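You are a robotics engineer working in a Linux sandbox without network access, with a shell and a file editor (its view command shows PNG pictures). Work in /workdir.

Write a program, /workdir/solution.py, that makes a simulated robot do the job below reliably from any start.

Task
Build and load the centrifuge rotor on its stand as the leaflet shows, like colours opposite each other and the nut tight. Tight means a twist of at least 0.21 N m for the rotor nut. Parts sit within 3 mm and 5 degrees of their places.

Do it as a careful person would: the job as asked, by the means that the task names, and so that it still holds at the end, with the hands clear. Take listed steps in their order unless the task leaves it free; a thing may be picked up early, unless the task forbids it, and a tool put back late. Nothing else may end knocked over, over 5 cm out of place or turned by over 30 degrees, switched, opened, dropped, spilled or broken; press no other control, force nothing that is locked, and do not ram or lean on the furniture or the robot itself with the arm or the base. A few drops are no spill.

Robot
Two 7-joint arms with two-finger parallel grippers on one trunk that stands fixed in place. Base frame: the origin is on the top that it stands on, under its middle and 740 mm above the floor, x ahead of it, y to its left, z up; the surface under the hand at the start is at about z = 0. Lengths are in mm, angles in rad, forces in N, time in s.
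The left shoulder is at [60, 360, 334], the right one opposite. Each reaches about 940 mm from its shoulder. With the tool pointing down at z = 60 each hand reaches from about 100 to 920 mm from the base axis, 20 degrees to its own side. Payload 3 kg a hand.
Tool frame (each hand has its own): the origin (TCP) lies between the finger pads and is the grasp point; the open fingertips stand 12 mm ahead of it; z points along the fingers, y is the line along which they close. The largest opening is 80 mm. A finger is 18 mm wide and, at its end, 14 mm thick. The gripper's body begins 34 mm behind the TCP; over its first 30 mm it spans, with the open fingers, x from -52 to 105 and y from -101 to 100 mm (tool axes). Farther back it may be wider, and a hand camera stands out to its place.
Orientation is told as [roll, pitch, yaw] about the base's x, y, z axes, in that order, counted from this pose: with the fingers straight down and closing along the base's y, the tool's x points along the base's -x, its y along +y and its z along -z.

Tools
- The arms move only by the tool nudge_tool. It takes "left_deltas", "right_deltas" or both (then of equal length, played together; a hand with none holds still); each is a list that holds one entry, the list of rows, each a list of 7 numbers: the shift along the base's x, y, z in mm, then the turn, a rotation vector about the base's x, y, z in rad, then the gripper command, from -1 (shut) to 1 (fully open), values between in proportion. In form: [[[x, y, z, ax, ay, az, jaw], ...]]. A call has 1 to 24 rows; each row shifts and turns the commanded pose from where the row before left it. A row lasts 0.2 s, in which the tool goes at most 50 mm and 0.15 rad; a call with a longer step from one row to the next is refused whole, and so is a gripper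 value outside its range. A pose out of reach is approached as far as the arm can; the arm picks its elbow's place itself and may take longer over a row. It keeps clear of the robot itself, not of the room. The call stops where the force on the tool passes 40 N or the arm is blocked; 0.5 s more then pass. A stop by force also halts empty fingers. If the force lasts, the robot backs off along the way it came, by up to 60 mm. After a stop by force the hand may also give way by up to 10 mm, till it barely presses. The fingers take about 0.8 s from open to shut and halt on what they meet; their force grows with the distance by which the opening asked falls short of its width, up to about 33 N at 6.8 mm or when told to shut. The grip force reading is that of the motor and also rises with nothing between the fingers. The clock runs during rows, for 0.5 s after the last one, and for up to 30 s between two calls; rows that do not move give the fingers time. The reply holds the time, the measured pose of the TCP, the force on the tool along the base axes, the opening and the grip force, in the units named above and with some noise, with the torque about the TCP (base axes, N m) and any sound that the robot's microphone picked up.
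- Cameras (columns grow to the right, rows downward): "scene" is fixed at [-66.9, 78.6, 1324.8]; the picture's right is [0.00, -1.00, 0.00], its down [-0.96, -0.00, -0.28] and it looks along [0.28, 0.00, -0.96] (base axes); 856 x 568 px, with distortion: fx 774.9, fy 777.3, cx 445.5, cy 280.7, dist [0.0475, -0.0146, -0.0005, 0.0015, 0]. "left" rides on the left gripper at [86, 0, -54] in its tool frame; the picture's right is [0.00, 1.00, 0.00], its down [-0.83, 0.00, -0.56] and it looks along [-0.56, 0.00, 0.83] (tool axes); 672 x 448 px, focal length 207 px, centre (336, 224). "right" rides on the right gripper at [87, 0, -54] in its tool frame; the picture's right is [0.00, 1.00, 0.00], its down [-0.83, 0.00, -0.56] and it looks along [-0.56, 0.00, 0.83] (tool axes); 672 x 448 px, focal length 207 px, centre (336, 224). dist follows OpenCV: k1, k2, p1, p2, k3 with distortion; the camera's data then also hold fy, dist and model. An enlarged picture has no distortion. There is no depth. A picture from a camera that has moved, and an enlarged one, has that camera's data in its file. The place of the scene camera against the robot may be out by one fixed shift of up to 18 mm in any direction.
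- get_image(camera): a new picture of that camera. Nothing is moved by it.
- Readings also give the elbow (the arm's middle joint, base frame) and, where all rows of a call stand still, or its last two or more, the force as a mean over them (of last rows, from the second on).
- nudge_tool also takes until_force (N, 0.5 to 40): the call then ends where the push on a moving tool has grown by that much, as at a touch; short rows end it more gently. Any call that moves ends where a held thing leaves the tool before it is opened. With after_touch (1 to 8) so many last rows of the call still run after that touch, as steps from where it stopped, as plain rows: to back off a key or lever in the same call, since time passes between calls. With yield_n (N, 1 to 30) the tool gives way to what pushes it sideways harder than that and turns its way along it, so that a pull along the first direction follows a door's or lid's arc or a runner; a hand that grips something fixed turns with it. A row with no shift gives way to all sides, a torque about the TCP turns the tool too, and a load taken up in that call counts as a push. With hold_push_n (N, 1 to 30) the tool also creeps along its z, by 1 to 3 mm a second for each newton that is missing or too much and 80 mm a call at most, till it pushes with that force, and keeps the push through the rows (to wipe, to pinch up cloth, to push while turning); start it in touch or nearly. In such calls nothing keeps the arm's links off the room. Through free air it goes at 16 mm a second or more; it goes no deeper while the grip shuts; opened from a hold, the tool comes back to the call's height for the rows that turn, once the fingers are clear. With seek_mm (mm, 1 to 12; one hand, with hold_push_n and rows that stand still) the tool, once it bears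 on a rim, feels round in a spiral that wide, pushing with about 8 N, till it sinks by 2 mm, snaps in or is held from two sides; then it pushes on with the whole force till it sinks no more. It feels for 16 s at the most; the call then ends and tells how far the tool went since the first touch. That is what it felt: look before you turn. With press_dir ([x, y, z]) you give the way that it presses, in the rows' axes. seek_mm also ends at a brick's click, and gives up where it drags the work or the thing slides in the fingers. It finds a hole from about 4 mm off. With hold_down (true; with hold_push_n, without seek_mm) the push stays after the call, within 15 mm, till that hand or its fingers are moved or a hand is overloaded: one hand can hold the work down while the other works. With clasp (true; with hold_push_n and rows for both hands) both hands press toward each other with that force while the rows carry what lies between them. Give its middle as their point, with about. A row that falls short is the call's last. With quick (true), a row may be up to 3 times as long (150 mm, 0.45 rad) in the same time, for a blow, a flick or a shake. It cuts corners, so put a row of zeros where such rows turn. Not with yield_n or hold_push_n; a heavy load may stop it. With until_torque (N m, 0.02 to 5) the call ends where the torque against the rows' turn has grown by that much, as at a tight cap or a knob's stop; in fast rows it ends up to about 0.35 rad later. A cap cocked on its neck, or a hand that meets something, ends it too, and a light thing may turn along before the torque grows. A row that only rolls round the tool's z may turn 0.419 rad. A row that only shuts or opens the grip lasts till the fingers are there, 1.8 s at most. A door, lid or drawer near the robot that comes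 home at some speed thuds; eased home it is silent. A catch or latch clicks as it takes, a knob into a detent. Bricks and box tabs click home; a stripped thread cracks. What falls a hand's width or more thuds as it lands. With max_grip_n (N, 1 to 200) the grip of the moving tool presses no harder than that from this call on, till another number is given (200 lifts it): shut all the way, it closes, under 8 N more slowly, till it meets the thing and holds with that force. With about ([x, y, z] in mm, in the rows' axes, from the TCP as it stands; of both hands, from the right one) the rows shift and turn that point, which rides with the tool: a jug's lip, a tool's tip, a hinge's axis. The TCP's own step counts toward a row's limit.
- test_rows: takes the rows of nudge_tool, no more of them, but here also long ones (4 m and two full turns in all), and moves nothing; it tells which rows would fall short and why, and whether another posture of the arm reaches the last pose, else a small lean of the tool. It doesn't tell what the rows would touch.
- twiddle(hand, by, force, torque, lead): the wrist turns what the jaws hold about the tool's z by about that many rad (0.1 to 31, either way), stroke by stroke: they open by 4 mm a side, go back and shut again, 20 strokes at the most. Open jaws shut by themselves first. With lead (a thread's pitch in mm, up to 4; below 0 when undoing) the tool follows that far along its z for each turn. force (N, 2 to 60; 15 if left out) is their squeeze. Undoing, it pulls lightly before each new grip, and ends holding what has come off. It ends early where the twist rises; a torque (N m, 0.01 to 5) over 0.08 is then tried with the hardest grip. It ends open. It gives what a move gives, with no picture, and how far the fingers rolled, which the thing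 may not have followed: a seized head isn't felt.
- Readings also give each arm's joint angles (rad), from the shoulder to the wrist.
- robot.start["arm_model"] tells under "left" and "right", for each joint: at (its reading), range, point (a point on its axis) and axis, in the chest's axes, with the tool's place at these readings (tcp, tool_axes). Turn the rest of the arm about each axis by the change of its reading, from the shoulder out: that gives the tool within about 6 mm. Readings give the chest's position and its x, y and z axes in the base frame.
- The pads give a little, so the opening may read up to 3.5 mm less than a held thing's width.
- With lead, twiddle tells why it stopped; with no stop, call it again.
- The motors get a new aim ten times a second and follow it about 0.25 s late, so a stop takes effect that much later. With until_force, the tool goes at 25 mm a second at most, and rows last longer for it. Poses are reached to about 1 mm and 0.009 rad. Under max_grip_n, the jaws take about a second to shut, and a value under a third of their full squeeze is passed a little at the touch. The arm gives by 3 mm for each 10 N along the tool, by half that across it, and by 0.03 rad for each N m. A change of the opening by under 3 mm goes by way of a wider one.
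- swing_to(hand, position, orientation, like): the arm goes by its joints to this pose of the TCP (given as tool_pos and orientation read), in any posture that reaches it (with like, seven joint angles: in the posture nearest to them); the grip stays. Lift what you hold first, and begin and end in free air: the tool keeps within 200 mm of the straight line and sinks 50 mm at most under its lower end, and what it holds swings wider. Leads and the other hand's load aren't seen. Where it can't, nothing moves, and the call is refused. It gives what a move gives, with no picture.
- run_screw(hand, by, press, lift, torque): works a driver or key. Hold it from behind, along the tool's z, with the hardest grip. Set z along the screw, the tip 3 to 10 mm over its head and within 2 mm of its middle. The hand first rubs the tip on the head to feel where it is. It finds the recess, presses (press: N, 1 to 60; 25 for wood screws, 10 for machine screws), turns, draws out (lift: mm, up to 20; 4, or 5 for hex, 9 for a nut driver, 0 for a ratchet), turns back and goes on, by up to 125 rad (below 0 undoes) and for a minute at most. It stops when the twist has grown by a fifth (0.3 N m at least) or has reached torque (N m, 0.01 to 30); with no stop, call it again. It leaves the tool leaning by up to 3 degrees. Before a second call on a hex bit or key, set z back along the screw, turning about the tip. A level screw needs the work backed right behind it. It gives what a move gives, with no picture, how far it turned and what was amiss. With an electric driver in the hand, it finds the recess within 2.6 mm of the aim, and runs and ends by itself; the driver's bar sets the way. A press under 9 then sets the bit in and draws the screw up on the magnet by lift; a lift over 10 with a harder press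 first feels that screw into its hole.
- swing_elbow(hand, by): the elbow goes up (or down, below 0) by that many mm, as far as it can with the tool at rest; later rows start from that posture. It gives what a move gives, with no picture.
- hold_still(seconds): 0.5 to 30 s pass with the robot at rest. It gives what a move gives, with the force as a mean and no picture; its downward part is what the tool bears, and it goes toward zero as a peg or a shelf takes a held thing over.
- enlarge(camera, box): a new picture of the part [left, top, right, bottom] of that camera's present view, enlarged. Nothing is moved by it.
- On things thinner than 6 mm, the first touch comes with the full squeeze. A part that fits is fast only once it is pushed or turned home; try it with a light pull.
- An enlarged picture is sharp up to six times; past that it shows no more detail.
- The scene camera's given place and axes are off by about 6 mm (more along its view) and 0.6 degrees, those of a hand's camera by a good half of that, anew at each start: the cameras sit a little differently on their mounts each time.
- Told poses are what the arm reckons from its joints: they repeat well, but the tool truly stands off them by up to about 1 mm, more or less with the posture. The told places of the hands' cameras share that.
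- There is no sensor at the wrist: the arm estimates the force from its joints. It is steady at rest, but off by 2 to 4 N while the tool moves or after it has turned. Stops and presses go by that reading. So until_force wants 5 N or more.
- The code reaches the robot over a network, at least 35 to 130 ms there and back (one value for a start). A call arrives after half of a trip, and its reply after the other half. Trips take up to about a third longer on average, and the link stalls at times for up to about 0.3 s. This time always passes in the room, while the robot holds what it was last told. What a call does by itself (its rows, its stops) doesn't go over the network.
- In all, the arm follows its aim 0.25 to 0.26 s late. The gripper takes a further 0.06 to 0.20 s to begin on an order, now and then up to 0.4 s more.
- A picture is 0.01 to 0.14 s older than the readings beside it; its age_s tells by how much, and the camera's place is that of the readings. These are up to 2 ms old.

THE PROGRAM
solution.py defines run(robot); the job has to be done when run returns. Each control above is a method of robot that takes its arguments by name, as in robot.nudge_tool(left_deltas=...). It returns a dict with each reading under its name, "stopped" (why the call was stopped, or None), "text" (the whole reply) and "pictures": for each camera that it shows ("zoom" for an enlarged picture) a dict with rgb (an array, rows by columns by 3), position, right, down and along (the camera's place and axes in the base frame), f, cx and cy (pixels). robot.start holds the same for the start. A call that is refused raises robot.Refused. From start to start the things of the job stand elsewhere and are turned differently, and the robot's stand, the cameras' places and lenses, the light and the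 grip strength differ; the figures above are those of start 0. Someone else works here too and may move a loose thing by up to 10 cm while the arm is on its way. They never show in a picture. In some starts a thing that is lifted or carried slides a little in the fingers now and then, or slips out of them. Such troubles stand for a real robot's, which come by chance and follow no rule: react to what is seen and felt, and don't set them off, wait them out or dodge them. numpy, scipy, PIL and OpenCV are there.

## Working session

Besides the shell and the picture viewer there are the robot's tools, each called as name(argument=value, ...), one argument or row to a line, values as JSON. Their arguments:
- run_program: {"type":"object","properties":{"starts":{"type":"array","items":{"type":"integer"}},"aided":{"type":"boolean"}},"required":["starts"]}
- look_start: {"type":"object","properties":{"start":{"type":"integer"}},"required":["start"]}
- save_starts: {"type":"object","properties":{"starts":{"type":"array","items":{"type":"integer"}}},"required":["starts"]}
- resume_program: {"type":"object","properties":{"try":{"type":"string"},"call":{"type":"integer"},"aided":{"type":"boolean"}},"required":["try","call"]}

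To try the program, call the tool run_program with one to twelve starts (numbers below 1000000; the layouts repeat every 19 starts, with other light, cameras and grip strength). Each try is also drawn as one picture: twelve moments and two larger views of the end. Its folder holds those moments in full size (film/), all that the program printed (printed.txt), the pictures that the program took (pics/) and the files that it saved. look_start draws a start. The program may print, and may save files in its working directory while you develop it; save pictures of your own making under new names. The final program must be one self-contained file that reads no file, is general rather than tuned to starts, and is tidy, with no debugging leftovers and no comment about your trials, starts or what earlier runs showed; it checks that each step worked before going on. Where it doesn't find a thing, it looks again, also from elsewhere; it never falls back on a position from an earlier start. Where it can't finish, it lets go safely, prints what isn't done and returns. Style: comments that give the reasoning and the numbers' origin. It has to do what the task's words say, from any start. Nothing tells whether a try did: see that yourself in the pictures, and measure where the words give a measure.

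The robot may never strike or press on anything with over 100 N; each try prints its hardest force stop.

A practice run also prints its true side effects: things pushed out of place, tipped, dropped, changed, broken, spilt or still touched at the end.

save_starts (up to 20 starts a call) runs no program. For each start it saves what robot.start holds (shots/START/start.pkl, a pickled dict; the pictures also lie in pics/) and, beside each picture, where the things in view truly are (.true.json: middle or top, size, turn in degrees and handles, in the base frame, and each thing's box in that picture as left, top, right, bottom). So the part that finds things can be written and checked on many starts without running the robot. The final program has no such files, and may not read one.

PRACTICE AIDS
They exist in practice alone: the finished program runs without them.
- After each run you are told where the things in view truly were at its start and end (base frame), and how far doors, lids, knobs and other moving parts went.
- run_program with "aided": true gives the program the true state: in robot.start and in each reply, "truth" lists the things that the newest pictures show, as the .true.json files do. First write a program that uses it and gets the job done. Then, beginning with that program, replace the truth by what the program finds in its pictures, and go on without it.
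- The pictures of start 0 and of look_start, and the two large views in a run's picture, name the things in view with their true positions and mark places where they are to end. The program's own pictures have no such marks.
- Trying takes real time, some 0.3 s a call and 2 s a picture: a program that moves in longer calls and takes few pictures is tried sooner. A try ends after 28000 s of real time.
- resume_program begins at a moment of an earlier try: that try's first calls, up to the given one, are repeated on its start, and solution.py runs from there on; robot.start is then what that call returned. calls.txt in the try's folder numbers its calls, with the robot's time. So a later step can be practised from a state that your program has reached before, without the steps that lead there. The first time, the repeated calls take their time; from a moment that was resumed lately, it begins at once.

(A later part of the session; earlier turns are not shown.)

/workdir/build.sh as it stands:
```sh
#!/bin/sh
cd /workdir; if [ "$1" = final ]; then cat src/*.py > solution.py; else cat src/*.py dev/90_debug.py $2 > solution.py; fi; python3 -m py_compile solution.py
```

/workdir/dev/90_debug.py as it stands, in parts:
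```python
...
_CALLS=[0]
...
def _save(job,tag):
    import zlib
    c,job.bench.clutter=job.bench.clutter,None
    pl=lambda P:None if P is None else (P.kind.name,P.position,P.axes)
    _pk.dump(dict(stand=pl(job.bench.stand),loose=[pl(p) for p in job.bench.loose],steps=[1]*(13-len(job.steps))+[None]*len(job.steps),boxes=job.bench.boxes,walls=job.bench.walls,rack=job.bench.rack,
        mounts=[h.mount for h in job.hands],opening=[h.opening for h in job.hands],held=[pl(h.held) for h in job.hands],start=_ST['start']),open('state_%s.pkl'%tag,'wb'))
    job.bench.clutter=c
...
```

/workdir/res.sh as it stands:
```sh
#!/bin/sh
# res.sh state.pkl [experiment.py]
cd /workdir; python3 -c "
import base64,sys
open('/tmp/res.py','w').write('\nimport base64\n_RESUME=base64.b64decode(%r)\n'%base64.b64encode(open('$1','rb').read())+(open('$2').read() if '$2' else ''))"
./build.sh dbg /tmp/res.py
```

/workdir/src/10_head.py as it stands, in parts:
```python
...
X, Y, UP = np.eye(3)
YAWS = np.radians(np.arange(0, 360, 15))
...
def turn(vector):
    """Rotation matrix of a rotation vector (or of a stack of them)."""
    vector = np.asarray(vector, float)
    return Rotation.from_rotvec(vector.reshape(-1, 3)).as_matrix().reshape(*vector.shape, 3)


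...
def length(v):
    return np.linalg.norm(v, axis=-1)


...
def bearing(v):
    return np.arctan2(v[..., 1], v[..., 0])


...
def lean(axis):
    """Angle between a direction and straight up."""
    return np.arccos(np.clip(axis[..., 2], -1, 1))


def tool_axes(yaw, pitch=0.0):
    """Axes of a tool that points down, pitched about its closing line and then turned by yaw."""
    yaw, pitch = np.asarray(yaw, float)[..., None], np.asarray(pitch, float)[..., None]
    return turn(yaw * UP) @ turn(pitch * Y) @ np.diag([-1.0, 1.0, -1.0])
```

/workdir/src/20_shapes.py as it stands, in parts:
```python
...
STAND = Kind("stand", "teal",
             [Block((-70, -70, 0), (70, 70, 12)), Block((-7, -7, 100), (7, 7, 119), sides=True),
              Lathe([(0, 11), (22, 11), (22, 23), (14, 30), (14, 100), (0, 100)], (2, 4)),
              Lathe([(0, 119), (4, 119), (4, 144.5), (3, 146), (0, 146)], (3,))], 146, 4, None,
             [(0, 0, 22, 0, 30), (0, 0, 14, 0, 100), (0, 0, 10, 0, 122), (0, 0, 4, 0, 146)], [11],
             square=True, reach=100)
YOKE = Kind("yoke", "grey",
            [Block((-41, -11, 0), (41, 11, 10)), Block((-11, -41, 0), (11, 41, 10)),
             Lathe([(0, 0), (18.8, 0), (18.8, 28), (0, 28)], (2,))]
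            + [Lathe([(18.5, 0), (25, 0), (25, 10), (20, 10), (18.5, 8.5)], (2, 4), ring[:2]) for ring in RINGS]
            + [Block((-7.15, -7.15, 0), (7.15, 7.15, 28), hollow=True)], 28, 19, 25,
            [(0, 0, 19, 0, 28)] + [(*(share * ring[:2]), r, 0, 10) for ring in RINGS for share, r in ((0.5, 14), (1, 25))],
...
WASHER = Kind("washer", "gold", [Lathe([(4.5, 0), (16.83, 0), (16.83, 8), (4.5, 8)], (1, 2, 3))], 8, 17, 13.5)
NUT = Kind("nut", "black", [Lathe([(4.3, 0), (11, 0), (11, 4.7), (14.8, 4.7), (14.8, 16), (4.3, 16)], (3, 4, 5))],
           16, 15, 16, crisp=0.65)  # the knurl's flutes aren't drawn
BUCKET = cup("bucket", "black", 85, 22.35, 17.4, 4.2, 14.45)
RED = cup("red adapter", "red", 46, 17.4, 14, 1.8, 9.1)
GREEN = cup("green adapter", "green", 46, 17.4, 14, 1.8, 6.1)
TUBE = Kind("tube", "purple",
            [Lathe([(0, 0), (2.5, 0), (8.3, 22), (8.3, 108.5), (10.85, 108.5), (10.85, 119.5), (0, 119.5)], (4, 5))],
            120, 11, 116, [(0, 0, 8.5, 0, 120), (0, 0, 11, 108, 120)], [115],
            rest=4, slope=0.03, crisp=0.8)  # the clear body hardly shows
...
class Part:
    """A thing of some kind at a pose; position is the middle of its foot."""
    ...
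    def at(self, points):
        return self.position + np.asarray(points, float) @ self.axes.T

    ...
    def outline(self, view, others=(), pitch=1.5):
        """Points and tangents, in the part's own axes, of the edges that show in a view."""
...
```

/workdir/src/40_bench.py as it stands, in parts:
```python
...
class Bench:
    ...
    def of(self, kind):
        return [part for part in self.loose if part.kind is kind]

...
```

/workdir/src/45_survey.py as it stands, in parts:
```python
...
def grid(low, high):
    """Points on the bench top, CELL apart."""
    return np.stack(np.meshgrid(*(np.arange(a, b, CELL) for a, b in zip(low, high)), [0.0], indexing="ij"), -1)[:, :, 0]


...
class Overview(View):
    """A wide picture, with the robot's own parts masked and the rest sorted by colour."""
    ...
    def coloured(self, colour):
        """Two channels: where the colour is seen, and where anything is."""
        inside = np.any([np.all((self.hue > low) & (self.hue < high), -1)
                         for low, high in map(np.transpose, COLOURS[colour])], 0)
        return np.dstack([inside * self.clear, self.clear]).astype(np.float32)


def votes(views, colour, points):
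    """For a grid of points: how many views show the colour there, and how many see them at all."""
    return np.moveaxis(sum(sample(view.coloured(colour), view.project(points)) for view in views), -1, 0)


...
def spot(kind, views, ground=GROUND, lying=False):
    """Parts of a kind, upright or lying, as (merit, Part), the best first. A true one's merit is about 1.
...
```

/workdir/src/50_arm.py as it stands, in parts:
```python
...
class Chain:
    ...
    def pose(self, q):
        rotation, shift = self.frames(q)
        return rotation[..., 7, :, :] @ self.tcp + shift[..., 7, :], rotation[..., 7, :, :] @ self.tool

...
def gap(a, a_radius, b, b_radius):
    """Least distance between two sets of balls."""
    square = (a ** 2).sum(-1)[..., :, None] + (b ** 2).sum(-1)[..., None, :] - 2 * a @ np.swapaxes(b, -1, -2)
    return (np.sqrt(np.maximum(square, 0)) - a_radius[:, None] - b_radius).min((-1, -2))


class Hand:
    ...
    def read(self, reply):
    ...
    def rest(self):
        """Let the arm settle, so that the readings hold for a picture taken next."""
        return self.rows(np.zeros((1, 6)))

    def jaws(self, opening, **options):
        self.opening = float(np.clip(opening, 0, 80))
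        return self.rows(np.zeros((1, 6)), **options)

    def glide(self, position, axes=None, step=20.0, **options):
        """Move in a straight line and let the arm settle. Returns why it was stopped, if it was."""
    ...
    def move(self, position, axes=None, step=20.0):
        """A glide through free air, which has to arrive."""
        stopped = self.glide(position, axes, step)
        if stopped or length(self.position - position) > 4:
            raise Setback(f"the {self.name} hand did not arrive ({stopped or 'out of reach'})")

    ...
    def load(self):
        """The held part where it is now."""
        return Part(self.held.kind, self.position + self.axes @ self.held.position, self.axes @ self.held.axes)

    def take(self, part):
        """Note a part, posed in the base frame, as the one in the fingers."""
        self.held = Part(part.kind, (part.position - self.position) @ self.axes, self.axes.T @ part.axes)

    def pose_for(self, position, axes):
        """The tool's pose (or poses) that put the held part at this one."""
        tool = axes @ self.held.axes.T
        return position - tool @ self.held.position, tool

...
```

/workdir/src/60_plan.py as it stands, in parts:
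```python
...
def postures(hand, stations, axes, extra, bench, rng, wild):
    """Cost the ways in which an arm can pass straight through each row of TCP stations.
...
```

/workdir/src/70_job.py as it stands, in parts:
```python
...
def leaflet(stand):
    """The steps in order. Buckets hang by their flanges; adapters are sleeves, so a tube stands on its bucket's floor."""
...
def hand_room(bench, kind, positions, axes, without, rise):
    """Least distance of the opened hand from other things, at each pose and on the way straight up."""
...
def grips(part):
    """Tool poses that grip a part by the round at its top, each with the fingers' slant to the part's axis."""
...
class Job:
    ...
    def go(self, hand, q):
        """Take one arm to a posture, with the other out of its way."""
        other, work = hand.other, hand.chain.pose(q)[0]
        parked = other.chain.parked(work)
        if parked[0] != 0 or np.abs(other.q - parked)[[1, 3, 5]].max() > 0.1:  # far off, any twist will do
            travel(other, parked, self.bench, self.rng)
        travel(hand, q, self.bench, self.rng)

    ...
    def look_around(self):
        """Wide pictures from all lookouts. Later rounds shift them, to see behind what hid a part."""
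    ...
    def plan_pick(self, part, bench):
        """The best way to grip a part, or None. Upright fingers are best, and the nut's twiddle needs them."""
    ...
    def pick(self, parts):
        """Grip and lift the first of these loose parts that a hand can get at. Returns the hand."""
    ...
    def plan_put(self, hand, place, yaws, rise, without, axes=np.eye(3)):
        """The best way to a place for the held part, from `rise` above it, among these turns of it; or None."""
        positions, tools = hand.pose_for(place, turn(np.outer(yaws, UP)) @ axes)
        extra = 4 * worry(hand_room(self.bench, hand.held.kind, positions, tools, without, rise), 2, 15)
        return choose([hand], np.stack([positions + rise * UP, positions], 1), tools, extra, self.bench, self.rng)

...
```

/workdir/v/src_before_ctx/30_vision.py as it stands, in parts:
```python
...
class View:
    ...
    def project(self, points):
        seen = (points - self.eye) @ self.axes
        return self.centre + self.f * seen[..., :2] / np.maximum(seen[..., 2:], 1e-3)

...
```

resume_program(
  try="022_start24",
  call=153,
  aided=true,
)

```text
start 24: the program crashed; ended at 396 s after 12 calls; force stops 0; side effects: cr bucket3 is still touched; picture: runs/026_start24/film.png
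truly, at the start (base frame, mm): rotor yoke middle [233.0, 341.0, 14.0], turned 17.0 degrees; clamp washer middle [363.0, 183.0, 4.0], turned 68.0 degrees; rotor bucket middle [233.0, -201.0, 43.0], turned -10.0 degrees; tube adapter middle [314.0, -269.0, 23.0], turned -98.0 degrees; rotor bucket middle [489.0, -16.0, 43.0], turned 55.0 degrees; tube adapter middle [390.0, -152.0, 23.0], turned -102.0 degrees; rotor bucket middle [468.0, -177.0, 43.0], turned 172.0 degrees; tube adapter middle [246.0, -270.0, 23.0], turned 132.0 degrees; rotor bucket middle [359.0, -398.0, 43.0], turned -129.0 degrees; tube adapter middle [276.0, 125.0, 23.0], turned 126.0 degrees; purple-capped tube middle [413.0, 267.0, 64.0], turned -102.0 degrees; purple-capped tube middle [422.0, 314.0, 64.0], turned -102.0 degrees; rotor nut middle [161.0, 13.0, 8.0], turned 65.0 degrees; tube stand middle [417.0, 290.0, 33.0], turned -102.0 degrees; leaflet middle [642.0, -5.0, 133.0], turned -89.0 degrees; carton of spares middle [645.0, 440.0, 30.0], turned -90.0 degrees
truly, at the end (base frame, mm): rotor yoke middle [365.0, -10.0, 114.0], turned -90.0 degrees; clamp washer middle [366.0, -10.0, 132.0], turned 53.0 degrees; rotor bucket middle [233.0, -201.0, 43.0], turned -10.0 degrees; tube adapter middle [314.0, -269.0, 23.0], turned -98.0 degrees; rotor bucket middle [489.0, -16.0, 43.0], turned 55.0 degrees; tube adapter middle [390.0, -152.0, 23.0], turned -102.0 degrees; rotor bucket middle [468.0, -177.0, 43.0], turned 172.0 degrees; tube adapter middle [246.0, -270.0, 23.0], turned 132.0 degrees; rotor bucket middle [359.0, -398.0, 87.0], turned -129.0 degrees; purple-capped tube middle [413.0, 267.0, 64.0], turned -102.0 degrees; purple-capped tube middle [422.0, 314.0, 64.0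], turned -102.0 degrees; gripper cover middle [445.0, -515.0, 4.0], turned -90.0 degrees; carton of seals middle [530.0, -395.0, 20.0], turned -90.0 degrees; gripper housing middle [310.0, -575.0, 9.0], turned -90.0 degrees; wrist plate middle [445.0, -640.0, 5.0], turned -90.0 degrees; carton of wipes middle [645.0, -390.0, 38.0], turned -90.0 degrees
Traceback (most recent call last):
  File "solution.py", line 1667, in run
    if _RESUME: return globals().get('_experiment',lambda j:(j.work(True),j.withdraw(),print('left',len(j.steps))))(_resume(robot))
                       ~~~~~~~~~~~~~~~~~~~~~~~~~~~~~~~~~~~~~~~~~~~~~~~~~~~~~~~~~~~~~~~~~~~~~~~~~~~~~~~~~~~~~~~~~~~~^^^^^^^^^^^^^^^^
  File "solution.py", line 1685, in _experiment
    _drop(job,BUCKET,(420,-300,12),2.6)
    ~~~~~^^^^^^^^^^^^^^^^^^^^^^^^^^^^^^
  File "solution.py", line 1679, in _drop
    job.go(hand,way.postures[0])
                ^^^^^^^^^^^^
AttributeError: 'NoneType' object has no attribute 'postures'
```

```bash
cd /workdir && cat > dev/off.py <<'E'
import sys,os,pickle,glob,numpy as np
os.chdir('/tmp')
src=''.join(open(f).read() for f in sorted(glob.glob('/workdir/src/*.py')))
exec(compile(src,'sol','exec'))
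K={k.name:k for k in (STAND,YOKE,WASHER,NUT,BUCKET,RED,GREEN,TUBE)}
def load_job(path):
    D=pickle.load(open('/workdir/'+path,'rb'))
    class R: start=D['start']; Refused=KeyError
    for p in R.start['pictures'].values(): p['rgb']=np.zeros((*p['shape'],3),np.uint8)
    job=Job(R); b=job.bench; mk=lambda t:Part(K[t[0]],t[1],t[2])
    b.stand,b.loose,b.boxes,b.walls,b.rack=mk(D['stand']),[mk(t) for t in D['loose']],D['boxes'],D['walls'],D['rack']
    job.steps=leaflet(b.stand)
    for t in D['steps']:
        if t: b.fitted.append(job.steps.pop(0).part)
    return job
def desc(r):
    if not r: return 'NONE'
    ax=r.hand.chain.pose(r.postures[0])[1]
    return '%s yaw %.0f lean %.0f camz %.2f cost %.1f q %s'%(r.hand.name,np.degrees(bearing(ax[:,1])-np.pi/2),np.degrees(lean(-ax[:,2])),ax[2,0],r.cost,r.postures[0].round(2))
def fake_grip(way,part):
    h=way.hand; pos,ax,_=(o[way.number] for o in grips(part)); h.position,h.axes,h.q=pos,ax,way.postures[1]; h.take(part); return h
E
cat > /tmp/t1.py <<'E'
exec(open('/workdir/dev/off.py').read())
job=load_job('runs/022_start24/state_153.pkl')
print(job.hands[0].chain.range)
part=job.bench.of(BUCKET)[-1]
way=job.plan_pick(part,job.bench); print(desc(way))
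hand=fake_grip(way,part); job.bench.loose.remove(part)
for place in [(420,-300,12),(400,-380,12),(330,-420,12),(340,200,10),(480,130,10),(380,430,4)]:
  for h in job.hands:
    h.held=hand.held
    axes=tool_axes(0,0.95)@hand.held.axes
    positions, tools = h.pose_for(np.array(place,float), turn(np.outer(YAWS, UP)) @ axes)
    print(place,h.name,hand_room(job.bench,BUCKET,positions,tools,[],70).round().astype(int).tolist(),desc(job.plan_put(h,np.array(place,float),YAWS,70,[],axes)))
E
python3 /tmp/t1.py
```

```text
[[-2.86234  2.86234]
 [-1.72788  1.72788]
 [-2.86234  2.86234]
 [ 0.10472  3.03687]
 [-2.86234  2.86234]
 [-0.57596  3.12414]
 [-3.64774  2.07694]]
left yaw -75 lean 12 camz -0.21 cost 2.4 q [ 1.19  1.    0.01  1.09  0.02  0.85 -0.13]
(420, -300, 12) left [-17, -33, -32, -27, -26, -25, -26, -21, -9, -5, -8, -5, -9, -3, 10, 31, 31, 31, 31, 31, 31, 31, 31, 6] NONE
(420, -300, 12) right [-17, -33, -32, -27, -26, -25, -26, -21, -9, -5, -8, -5, -9, -3, 10, 31, 31, 31, 31, 31, 31, 31, 31, 6] right yaw -75 lean 54 camz 0.81 cost 0.7 q [-0.23  0.28 -0.13  2.41  0.8   1.27  0.36]
(400, -380, 12) left [31, 31, 6, -6, 0, -7, -1, -3, -14, -15, 2, 8, 13, 31, 31, 31, 31, 31, 31, 31, 31, 16, 29, 31] NONE
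(400, -380, 12) right [31, 31, 6, -6, 0, -7, -1, -3, -14, -15, 2, 8, 13, 31, 31, 31, 31, 31, 31, 31, 31, 16, 29, 31] right yaw -60 lean 54 camz 0.81 cost 0.6 q [-0.39  0.4  -0.07  2.2   0.5   1.43  0.27]
(330, -420, 12) left [31, 31, 31, 19, 8, 8, -15, -11, -8, 8, 9, 14, 31, 31, 31, 31, 31, 31, 31, 31, 31, 31, 31, 31] left yaw 45 lean 54 camz 0.81 cost 1.0 q [0.84 1.05 0.24 1.16 0.91 0.99 1.18]
(330, -420, 12) right [31, 31, 31, 19, 8, 8, -15, -11, -8, 8, 9, 14, 31, 31, 31, 31, 31, 31, 31, 31, 31, 31, 31, 31] right yaw 0 lean 54 camz 0.81 cost 0.1 q [-0.13  0.4   0.02  2.19 -0.1   1.5  -0.06]
(340, 200, 10) left [-8, -21, -21, -20, -23, -20, -19, -3, 29, 29, 29, 29, 15, -5, -9, -4, -28, -33, -38, -34, -28, -19, -6, 12] left yaw -180 lean 54 camz 0.81 cost 6.1 q [-0.2  -1.01  1.78  2.91 -2.56 -0.07  1.09]
(340, 200, 10) right [-8, -21, -21, -20, -23, -20, -19, -3, 29, 29, 29, 29, 15, -5, -9, -4, -28, -33, -38, -34, -28, -19, -6, 12] right yaw -180 lean 54 camz 0.81 cost 2.8 q [ 1.28  0.53  0.17  2.04 -1.36  1.06 -0.69]
(480, 130, 10) left [-114, -90, -85, -63, -38, -14, -34, -48, -30, -21, -21, -10, -19, -19, -43, -46, -46, -33, -26, -34, -59, -77, -91, -112] NONE
(480, 130, 10) right [-114, -90, -85, -63, -38, -14, -34, -48, -30, -21, -21, -10, -19, -19, -43, -46, -46, -33, -26, -34, -59, -77, -91, -112] NONE
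(380, 430, 4) left [23, 18, -13, -40, -75, -97, -104, -97, -75, -40, -13, 18, 23, 23, 23, 17, -18, -20, -29, -34, -22, -20, -13, 7] left yaw 15 lean 54 camz 0.81 cost 0.2 q [-0.23  0.54 -0.    1.97  0.02  1.58  0.01]
(380, 430, 4) right [23, 18, -13, -40, -75, -97, -104, -97, -75, -40, -13, 18, 23, 23, 23, 17, -18, -20, -29, -34, -22, -20, -13, 7] right yaw -135 lean 54 camz 0.81 cost 1.6 q [ 1.23  0.84 -0.01  1.51 -1.88  0.36 -0.97]
```

```bash
cd /workdir && cat > /tmp/exp_drop.py <<'E'
def _drop(job,kind,places):
    hand=job.pick(sorted(job.bench.of(kind),key=lambda p:length(p.position-places[0])))
    axes=tool_axes(0,0.95)@hand.held.axes
    for place in places:
        way=job.plan_put(hand,np.array(place,float),YAWS,70,[],axes)
        if way and way.cost<4: break
    job.go(hand,way.postures[0])
    ax=turn(YAWS[way.number]*UP)@axes
    pos,tool=hand.pose_for(np.array(place,float),ax)
    hand.glide(pos,tool,step=6,until_force=5)
    hand.held=None; hand.jaws(80); hand.rest(); hand.move(hand.position+80*UP)
    job.bench.loose.append(Part(BUCKET,(np.array(place)+ax[:,2]*kind.height*.6)*[1,1,0]))
def _experiment(job):
    _drop(job,BUCKET,[(330,-420,12)])
    _drop(job,GREEN,[(300,170,10),(340,200,10),(260,60,10)])
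    _drop(job,RED,[(420,-290,10),(330,-290,10),(330,-250,10)])
    _drop(job,TUBE,[(340,430,4),(380,430,4)])
    job.look_around()
    _save(job,'%03d'%_CALLS[0])
E
./res.sh runs/022_start24/state_153.pkl /tmp/exp_drop.py
```

```text
(no output)
```

resume_program(
  try="022_start24",
  call=153,
  aided=true,
)

```text
start 24: the program crashed; ended at 457 s after 49 calls; force stops 0; side effects: cr insert0 is still touched; picture: runs/027_start24/film.png
truly, at the start (base frame, mm): rotor yoke middle [233.0, 341.0, 14.0], turned 17.0 degrees; clamp washer middle [363.0, 183.0, 4.0], turned 68.0 degrees; rotor bucket middle [233.0, -201.0, 43.0], turned -10.0 degrees; tube adapter middle [314.0, -269.0, 23.0], turned -98.0 degrees; rotor bucket middle [489.0, -16.0, 43.0], turned 55.0 degrees; tube adapter middle [390.0, -152.0, 23.0], turned -102.0 degrees; rotor bucket middle [468.0, -177.0, 43.0], turned 172.0 degrees; tube adapter middle [246.0, -270.0, 23.0], turned 132.0 degrees; rotor bucket middle [359.0, -398.0, 43.0], turned -129.0 degrees; tube adapter middle [276.0, 125.0, 23.0], turned 126.0 degrees; purple-capped tube middle [413.0, 267.0, 64.0], turned -102.0 degrees; purple-capped tube middle [422.0, 314.0, 64.0], turned -102.0 degrees; rotor nut middle [161.0, 13.0, 8.0], turned 65.0 degrees; tube stand middle [417.0, 290.0, 33.0], turned -102.0 degrees; leaflet middle [642.0, -5.0, 133.0], turned -89.0 degrees; carton of spares middle [645.0, 440.0, 30.0], turned -90.0 degrees
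truly, at the end (base frame, mm): rotor yoke middle [365.0, -10.0, 114.0], turned -90.0 degrees; clamp washer middle [366.0, -10.0, 132.0], turned 53.0 degrees; rotor bucket middle [233.0, -201.0, 43.0], turned -10.0 degrees; tube adapter middle [314.0, -269.0, 68.0], turned -98.0 degrees; rotor bucket middle [489.0, -16.0, 43.0], turned 55.0 degrees; tube adapter middle [390.0, -152.0, 23.0], turned -102.0 degrees; rotor bucket middle [468.0, -177.0, 43.0], turned 172.0 degrees; tube adapter middle [246.0, -270.0, 23.0], turned 132.0 degrees; rotor bucket middle [394.0, -458.0, 20.0], turned 129.0 degrees; tube adapter middle [281.0, 178.0, 16.0], turned 48.0 degrees; purple-capped tube middle [413.0, 267.0, 64.0], turned -102.0 degrees; purple-capped tube middle [422.0, 314.0, 64.0], turned -102.0 degrees; rotor nut middle [365.0, -10.0, 144.0], turned 133.0 degrees; carton of seals middle [530.0, -395.0, 20.0], turned -90.0 degrees; rotor stand middle [365.0, -10.0, 73.0], turned -90.0 degrees; gripper cover middle [445.0, -515.0, 4.0], turned -90.0 degrees
Traceback (most recent call last):
  File "solution.py", line 1667, in run
    if _RESUME: return globals().get('_experiment',lambda j:(j.work(True),j.withdraw(),print('left',len(j.steps))))(_resume(robot))
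                       ~~~~~~~~~~~~~~~~~~~~~~~~~~~~~~~~~~~~~~~~~~~~~~~~~~~~~~~~~~~~~~~~~~~~~~~~~~~~~~~~~~~~~~~~~~~~^^^^^^^^^^^^^^^^
  File "solution.py", line 1689, in _experiment
    _drop(job,RED,[(420,-290,10),(330,-290,10),(330,-250,10)])
    ~~~~~^^^^^^^^^^^^^^^^^^^^^^^^^^^^^^^^^^^^^^^^^^^^^^^^^^^^^
  File "solution.py", line 1680, in _drop
    job.go(hand,way.postures[0])
                ^^^^^^^^^^^^
AttributeError: 'NoneType' object has no attribute 'postures'
```

```bash
cd /workdir && python3 - <<'E'
s=open('/tmp/exp_drop.py').read()
s=s.replace("""    for place in places:
""","""    z=places[0][2]; g=grid((250,-480),(500,480))[::10,::10].reshape(-1,3)
    g=g[job.bench.gap(g[:,None]+np.outer([10,50],UP),np.zeros(2),table=False)>60]
    for place in [*places,*(g[np.argsort(length(g-places[0]))]+z*UP)]:
""")
open('/tmp/exp_drop.py','w').write(s)
E
./res.sh runs/022_start24/state_153.pkl /tmp/exp_drop.py
```

```text
(no output)
```

resume_program(
  try="022_start24",
  call=153,
  aided=true,
)

```text
start 24: the program ran to its end; ended at 576 s after 118 calls; force stops 0; side effects: none; picture: runs/028_start24/film.png
truly, at the start (base frame, mm): rotor yoke middle [233.0, 341.0, 14.0], turned 17.0 degrees; clamp washer middle [363.0, 183.0, 4.0], turned 68.0 degrees; rotor bucket middle [233.0, -201.0, 43.0], turned -10.0 degrees; tube adapter middle [314.0, -269.0, 23.0], turned -98.0 degrees; rotor bucket middle [489.0, -16.0, 43.0], turned 55.0 degrees; tube adapter middle [390.0, -152.0, 23.0], turned -102.0 degrees; rotor bucket middle [468.0, -177.0, 43.0], turned 172.0 degrees; tube adapter middle [246.0, -270.0, 23.0], turned 132.0 degrees; rotor bucket middle [359.0, -398.0, 43.0], turned -129.0 degrees; tube adapter middle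 [276.0, 125.0, 23.0], turned 126.0 degrees; purple-capped tube middle [413.0, 267.0, 64.0], turned -102.0 degrees; purple-capped tube middle [422.0, 314.0, 64.0], turned -102.0 degrees; rotor nut middle [161.0, 13.0, 8.0], turned 65.0 degrees; tube stand middle [417.0, 290.0, 33.0], turned -102.0 degrees; leaflet middle [642.0, -5.0, 133.0], turned -89.0 degrees; carton of spares middle [645.0, 440.0, 30.0], turned -90.0 degrees
truly, at the end (base frame, mm): rotor yoke middle [365.0, -10.0, 114.0], turned -90.0 degrees; clamp washer middle [366.0, -10.0, 132.0], turned 53.0 degrees; rotor bucket middle [233.0, -201.0, 43.0], turned -10.0 degrees; tube adapter middle [390.0, -152.0, 23.0], turned -102.0 degrees; rotor bucket middle [468.0, -177.0, 43.0], turned 172.0 degrees; tube adapter middle [246.0, -270.0, 23.0], turned 132.0 degrees; rotor bucket middle [401.0, -466.0, 20.0], turned -108.0 degrees; tube adapter middle [277.0, 180.0, 16.0], turned 64.0 degrees; purple-capped tube middle [413.0, 267.0, 64.0], turned -102.0 degrees; purple-capped tube middle [318.0, 390.0, 9.0], turned 144.0 degrees; rotor nut middle [365.0, -10.0, 144.0], turned 133.0 degrees; rotor stand middle [365.0, -10.0, 73.0], turned -90.0 degrees; leaflet middle [642.0, -5.0, 133.0], turned -89.0 degrees
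```

```bash
cd /workdir && ls runs/028_start24 | grep -v '^fit' && grep -v 'glide' runs/028_start24/log.txt | cut -c1-330 | tail -40
```

```text
calls.txt
film
film.png
log.txt
pics
printed.txt
solution.py
state_118.pkl
survey_118.pkl
[417]   fit 2 green adapter 0.82 top [275.27, 125.01, 46.0] d [-0.35, 0.46, 0.0] turn [0.0, 0.0, 0.0]
[424] plan_put held [0.05, 0.04, 47.9] right yaw -180.0 lean 54.43 cost 1.24 [1.34, 0.48, 0.08, 2.14, -1.37, 1.0, -0.64] cpu 1.94
[431]   TRUTH tilted tube adapter [281.0, 169.0, 24.0] 54 -37.0
[435]   STOP right stopped in row 13 (right hand): the force on the tool changed by as much as was asked; the commanded pose now lies on the row's line, as far along as the tool got [261.0, 169.9, 38.5] F [-0.3, 1.0, 2.5] w 33.9 []
[435]   TRUTH tilted tube adapter [277.0, 180.0, 16.0] 84 64.0
[439] plan_pick red adapter [314.02, -269.26, 0.0] left yaw -195.0 lean 0.0 cost 0.25 [1.19, 0.7, -0.0, 1.68, 0.0, 0.76, -2.22] cpu 0.42
[450]   fit 3 red adapter 0.78 top [314.63, -269.02, 46.0] d [0.61, 0.25, 0.0] turn [0.0, 0.0, 0.0]
[457] plan_put held [0.91, 0.48, 47.29] NONE cpu 0.49
[457] plan_put held [0.91, 0.48, 47.29] NONE cpu 0.04
[457] plan_put held [0.91, 0.48, 47.29] NONE cpu 0.06
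[457] plan_put held [0.91, 0.48, 47.29] NONE cpu 0.61
[457] plan_put held [0.91, 0.48, 47.29] NONE cpu 0.69
[457] plan_put held [0.91, 0.48, 47.29] NONE cpu 0.62
[457] plan_put held [0.91, 0.48, 47.29] NONE cpu 0.67
[457] plan_put held [0.91, 0.48, 47.29] NONE cpu 0.67
[457] plan_put held [0.91, 0.48, 47.29] left yaw -225.0 lean 54.43 cost 4.25 [1.15, 0.78, -0.1, 1.6, -2.22, 0.24, -0.68] cpu 0.74
[457] plan_put held [0.91, 0.48, 47.29] NONE cpu 0.74
[457] plan_put held [0.91, 0.48, 47.29] NONE cpu 0.7
[457] plan_put held [0.91, 0.48, 47.29] NONE cpu 0.66
[457] plan_put held [0.91, 0.48, 47.29] NONE cpu 0.05
[457] plan_put held [0.91, 0.48, 47.29] NONE cpu 0.55
[457] plan_put held [0.91, 0.48, 47.29] NONE cpu 0.7
[457] plan_put held [0.91, 0.48, 47.29] NONE cpu 0.06
[457] plan_put held [0.91, 0.48, 47.29] NONE cpu 0.7
[457] plan_put held [0.91, 0.48, 47.29] NONE cpu 0.06
[457] plan_put held [0.91, 0.48, 47.29] NONE cpu 0.65
[457] plan_put held [0.91, 0.48, 47.29] NONE cpu 0.58
[457] plan_put held [0.91, 0.48, 47.29] NONE cpu 0.06
[457] plan_put held [0.91, 0.48, 47.29] NONE cpu 0.06
[457] plan_put held [0.91, 0.48, 47.29] NONE cpu 0.61
[457] plan_put held [0.91, 0.48, 47.29] left yaw 75.0 lean 54.43 cost 3.81 [0.4, 1.25, 0.87, 1.35, 0.23, 0.31, 1.69] cpu 0.77
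[478]   TRUTH tilted tube adapter [464.0, -373.0, 30.0] 55 169.0
[482]   STOP left stopped in row 13 (left hand): the force on the tool changed by as much as was asked; the commanded pose now lies on the row's line, as far along as the tool got [469.5, -352.9, 43.4] F [-0.6, 1.6, 2.0] w 33.7 []
[482]   TRUTH tilted tube adapter [474.0, -371.0, 16.0] 84 167.0
[486] plan_pick tube [422.67, 313.14, 4.0] right yaw 60.0 lean 0.0 cost 0.0 [1.08, 0.88, 0.0, 1.16, -0.0, 1.1, 0.03] cpu 0.48
[498]   fit 4 tube 0.81 top [421.72, 313.95, 124.0] d [-0.94, 0.81, 0.0] turn [0.0, 0.0, 0.0]
[505] plan_put held [0.44, 0.06, 116.3] right yaw -120.0 lean 54.43 cost 1.91 [1.21, 0.72, -0.01, 1.6, -2.34, 0.18, -0.7] cpu 1.29
[513]   TRUTH tilted purple-capped tube [316.0, 386.0, 38.0] 54 90.0
[516]   TRUTH tilted purple-capped tube [318.0, 390.0, 9.0] 88 144.0
[576] look_around mounts [[1.8, 1.3, -1.8, 1.1, -4.1, 2.5], [0.8, -1.0, 0.6, -0.7, 5.9, -1.0]] [('bucke', 468, -177), ('bucke', 233, -201), ('bucke', 488, -16), ('tube', 413, 267), ('tube_LY', 356, 436), ('red a', 246, -270), ('red a_LY', 467, -393), ('green', 391, -152), ('green_LY', 301, 178)] stand [365.24, -9.62, 0.0] cpu 19
```

```bash
cd /workdir && cat >> dev/off.py <<'E'
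def load_survey(path):
    D=pickle.load(open('/workdir/'+path,'rb')); views=[]
    for v in D['views']:
        rgb=cv2.imdecode(v['png'],1); ax=v['axes']
        o=Overview(dict(rgb=rgb,position=v['eye'],right=ax[:,0],down=ax[:,1],along=ax[:,2],f=v['f'],cx=v['centre'][0]+.5,cy=v['centre'][1]+.5),np.zeros(6),np.zeros((0,4)))
        o.clear=np.unpackbits(v['clear'])[:rgb.shape[0]*rgb.shape[1]].reshape(rgb.shape[:2]); views.append(o)
    return D,views
def draw(view,parts,scale=2):
    im=cv2.resize(view.rgb[...,::-1],None,fx=scale,fy=scale,interpolation=cv2.INTER_CUBIC)
    for P in parts:
        for u in view.project(P.at(P.outline(view)[0])): cv2.circle(im,(int(round((u[0]+.5)*scale-.5)),int(round((u[1]+.5)*scale-.5))),0,(0,255,255),-1)
    return im
E
cat > /tmp/t2.py <<'E'
exec(open('/workdir/dev/off.py').read())
import time
D,views=load_survey('runs/028_start24/survey_118.pkl')
P=[]
for kind in (BUCKET,RED,GREEN,TUBE):
    for ly in (False,True):
        t=time.time(); r=spot(kind,views,lying=ly)
        print(kind.name,ly,'%.1fs'%(time.time()-t),[(round(m,2),p.at(kind.height/2*UP)[:2].round().astype(int).tolist(),round(np.degrees(bearing(p.axes[:,2])))) for m,p in r[:8]])
        if ly: P.append(r[0][1])
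cv2.imwrite('/tmp/a.png',np.vstack([np.hstack([draw(views[i],[],1)[:300] for i in row]) for row in ((0,1),(2,3),(5,6),(7,8))]))
E
python3 /tmp/t2.py
```

```text
bucket False 2.8s [(np.float64(1.18), [468, -177], 0), (np.float64(1.18), [233, -201], 0), (np.float64(1.16), [488, -16], 0), (np.float64(0.45), [32, -17], 0), (np.float64(0.31), [749, 244], 0), (np.float64(0.29), [370, -738], 0), (np.float64(0.26), [446, -434], 0), (np.float64(0.26), [761, 64], 0)]
bucket True 1.8s [(np.float64(0.86), [55, 411], -137), (np.float64(0.52), [387, -727], 169), (np.float64(0.5), [391, -727], 9), (np.float64(0.49), [756, -556], -72), (np.float64(0.41), [814, 305], 103), (np.float64(0.4), [59, -314], 163), (np.float64(0.4), [390, -676], 5), (np.float64(0.39), [352, -710], 177)]
red adapter False 1.0s [(np.float64(1.14), [246, -270], 0), (np.float64(0.53), [481, -360], 0), (np.float64(0.31), [475, -380], 0)]
red adapter True 1.8s [(np.float64(0.93), [474, -371], 72), (np.float64(0.51), [242, -277], -116), (np.float64(0.48), [474, -374], -107), (np.float64(0.32), [242, -270], 71), (np.float64(0.29), [485, -374], -92), (np.float64(0.29), [758, 197], 39)]
green adapter False 1.0s [(np.float64(1.09), [391, -152], 0), (np.float64(0.51), [285, 176], 0), (np.float64(0.35), [605, -374], 0), (np.float64(0.29), [614, -442], 0), (np.float64(0.21), [632, -398], 0), (np.float64(0.18), [265, 180], 0)]
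green adapter True 1.9s [(np.float64(0.9), [279, 180], 176), (np.float64(0.62), [759, -356], 98), (np.float64(0.52), [291, 180], -2), (np.float64(0.41), [619, -438], -88), (np.float64(0.41), [391, -151], -109), (np.float64(0.39), [619, -435], 86), (np.float64(0.38), [392, -151], 86), (np.float64(0.33), [739, -498], -103)]
tube False 0.3s [(np.float64(1.04), [413, 267], 0)]
tube True 1.9s [(np.float64(1.03), [322, 386], -124), (np.float64(0.37), [452, 343], 81)]
```

View /tmp/a.png

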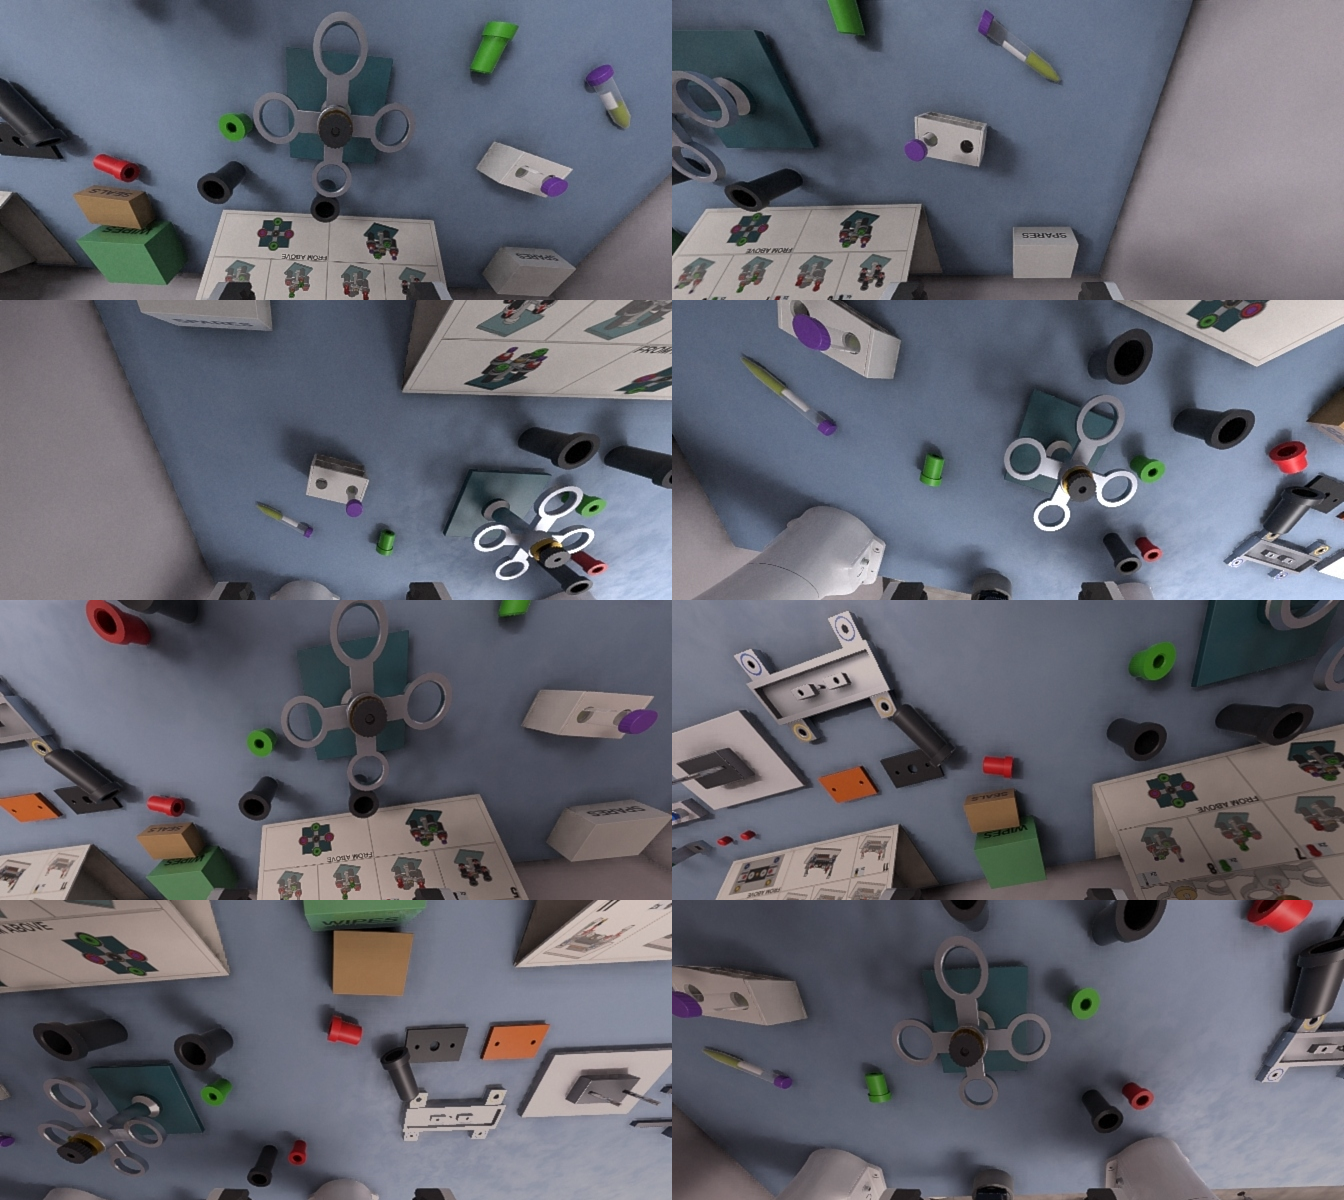

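```bash
cd /workdir && cat > /tmp/t2.py <<'E'
exec(open('/workdir/dev/off.py').read())
D,views=load_survey('runs/028_start24/survey_118.pkl')
print([v[1] for v in D['truth'].values() if 'bucket' in v[1]['name'] and v[1].get('tilt',0)>60][-1])
g=grid((300,-560),(500,-360))
shown,seen=votes(views,'black',g+22*UP)
ims=[]
for v in views[5:10]:
    m=v.coloured('black')[...,0]; c=v.project(np.array([401,-466,20.])).astype(int); print(c)
    if not(0<c[0]<672 and 0<c[1]<300): continue
    pad=lambda a:cv2.resize(np.pad(a,((70,70),(70,70),(0,0)))[c[1]:c[1]+140,c[0]:c[0]+140],None,fx=2,fy=2)
    ims.append(np.vstack([pad(v.rgb[...,::-1]),pad(np.dstack([m*255]*3).astype(np.uint8))]))
t=cv2.resize((shown/(seen+.2)*255).astype(np.uint8),(280,280),interpolation=0)
ims.append(np.vstack([np.dstack([t]*3)]*2))
cv2.imwrite('/tmp/a.png',np.hstack(ims))
print([(round(m,2),p.at(42*UP)[:2].round().astype(int).tolist(),round(np.degrees(bearing(p.axes[:,2])))) for m,p in spot(BUCKET,views,g,True)[:8]])
E
python3 /tmp/t2.py
```

```text
{'name': 'rotor bucket', 'centre': [401.0, -466.0, 20.0], 'size': [45.0, 45.0, 85.0], 'yaw': -108.0, 'tilt': 86, 'foot_top_z': [-7.0, 47.0]}
[ 83 175]
[251 135]
[401 177]
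[646  82]
[703 -94]
[(np.float64(0.43), [401, -470], 18), (np.float64(0.31), [436, -537], 85), (np.float64(0.23), [398, -414], -62), (np.float64(0.22), [371, -493], 4), (np.float64(0.2), [349, -475], 24)]
```

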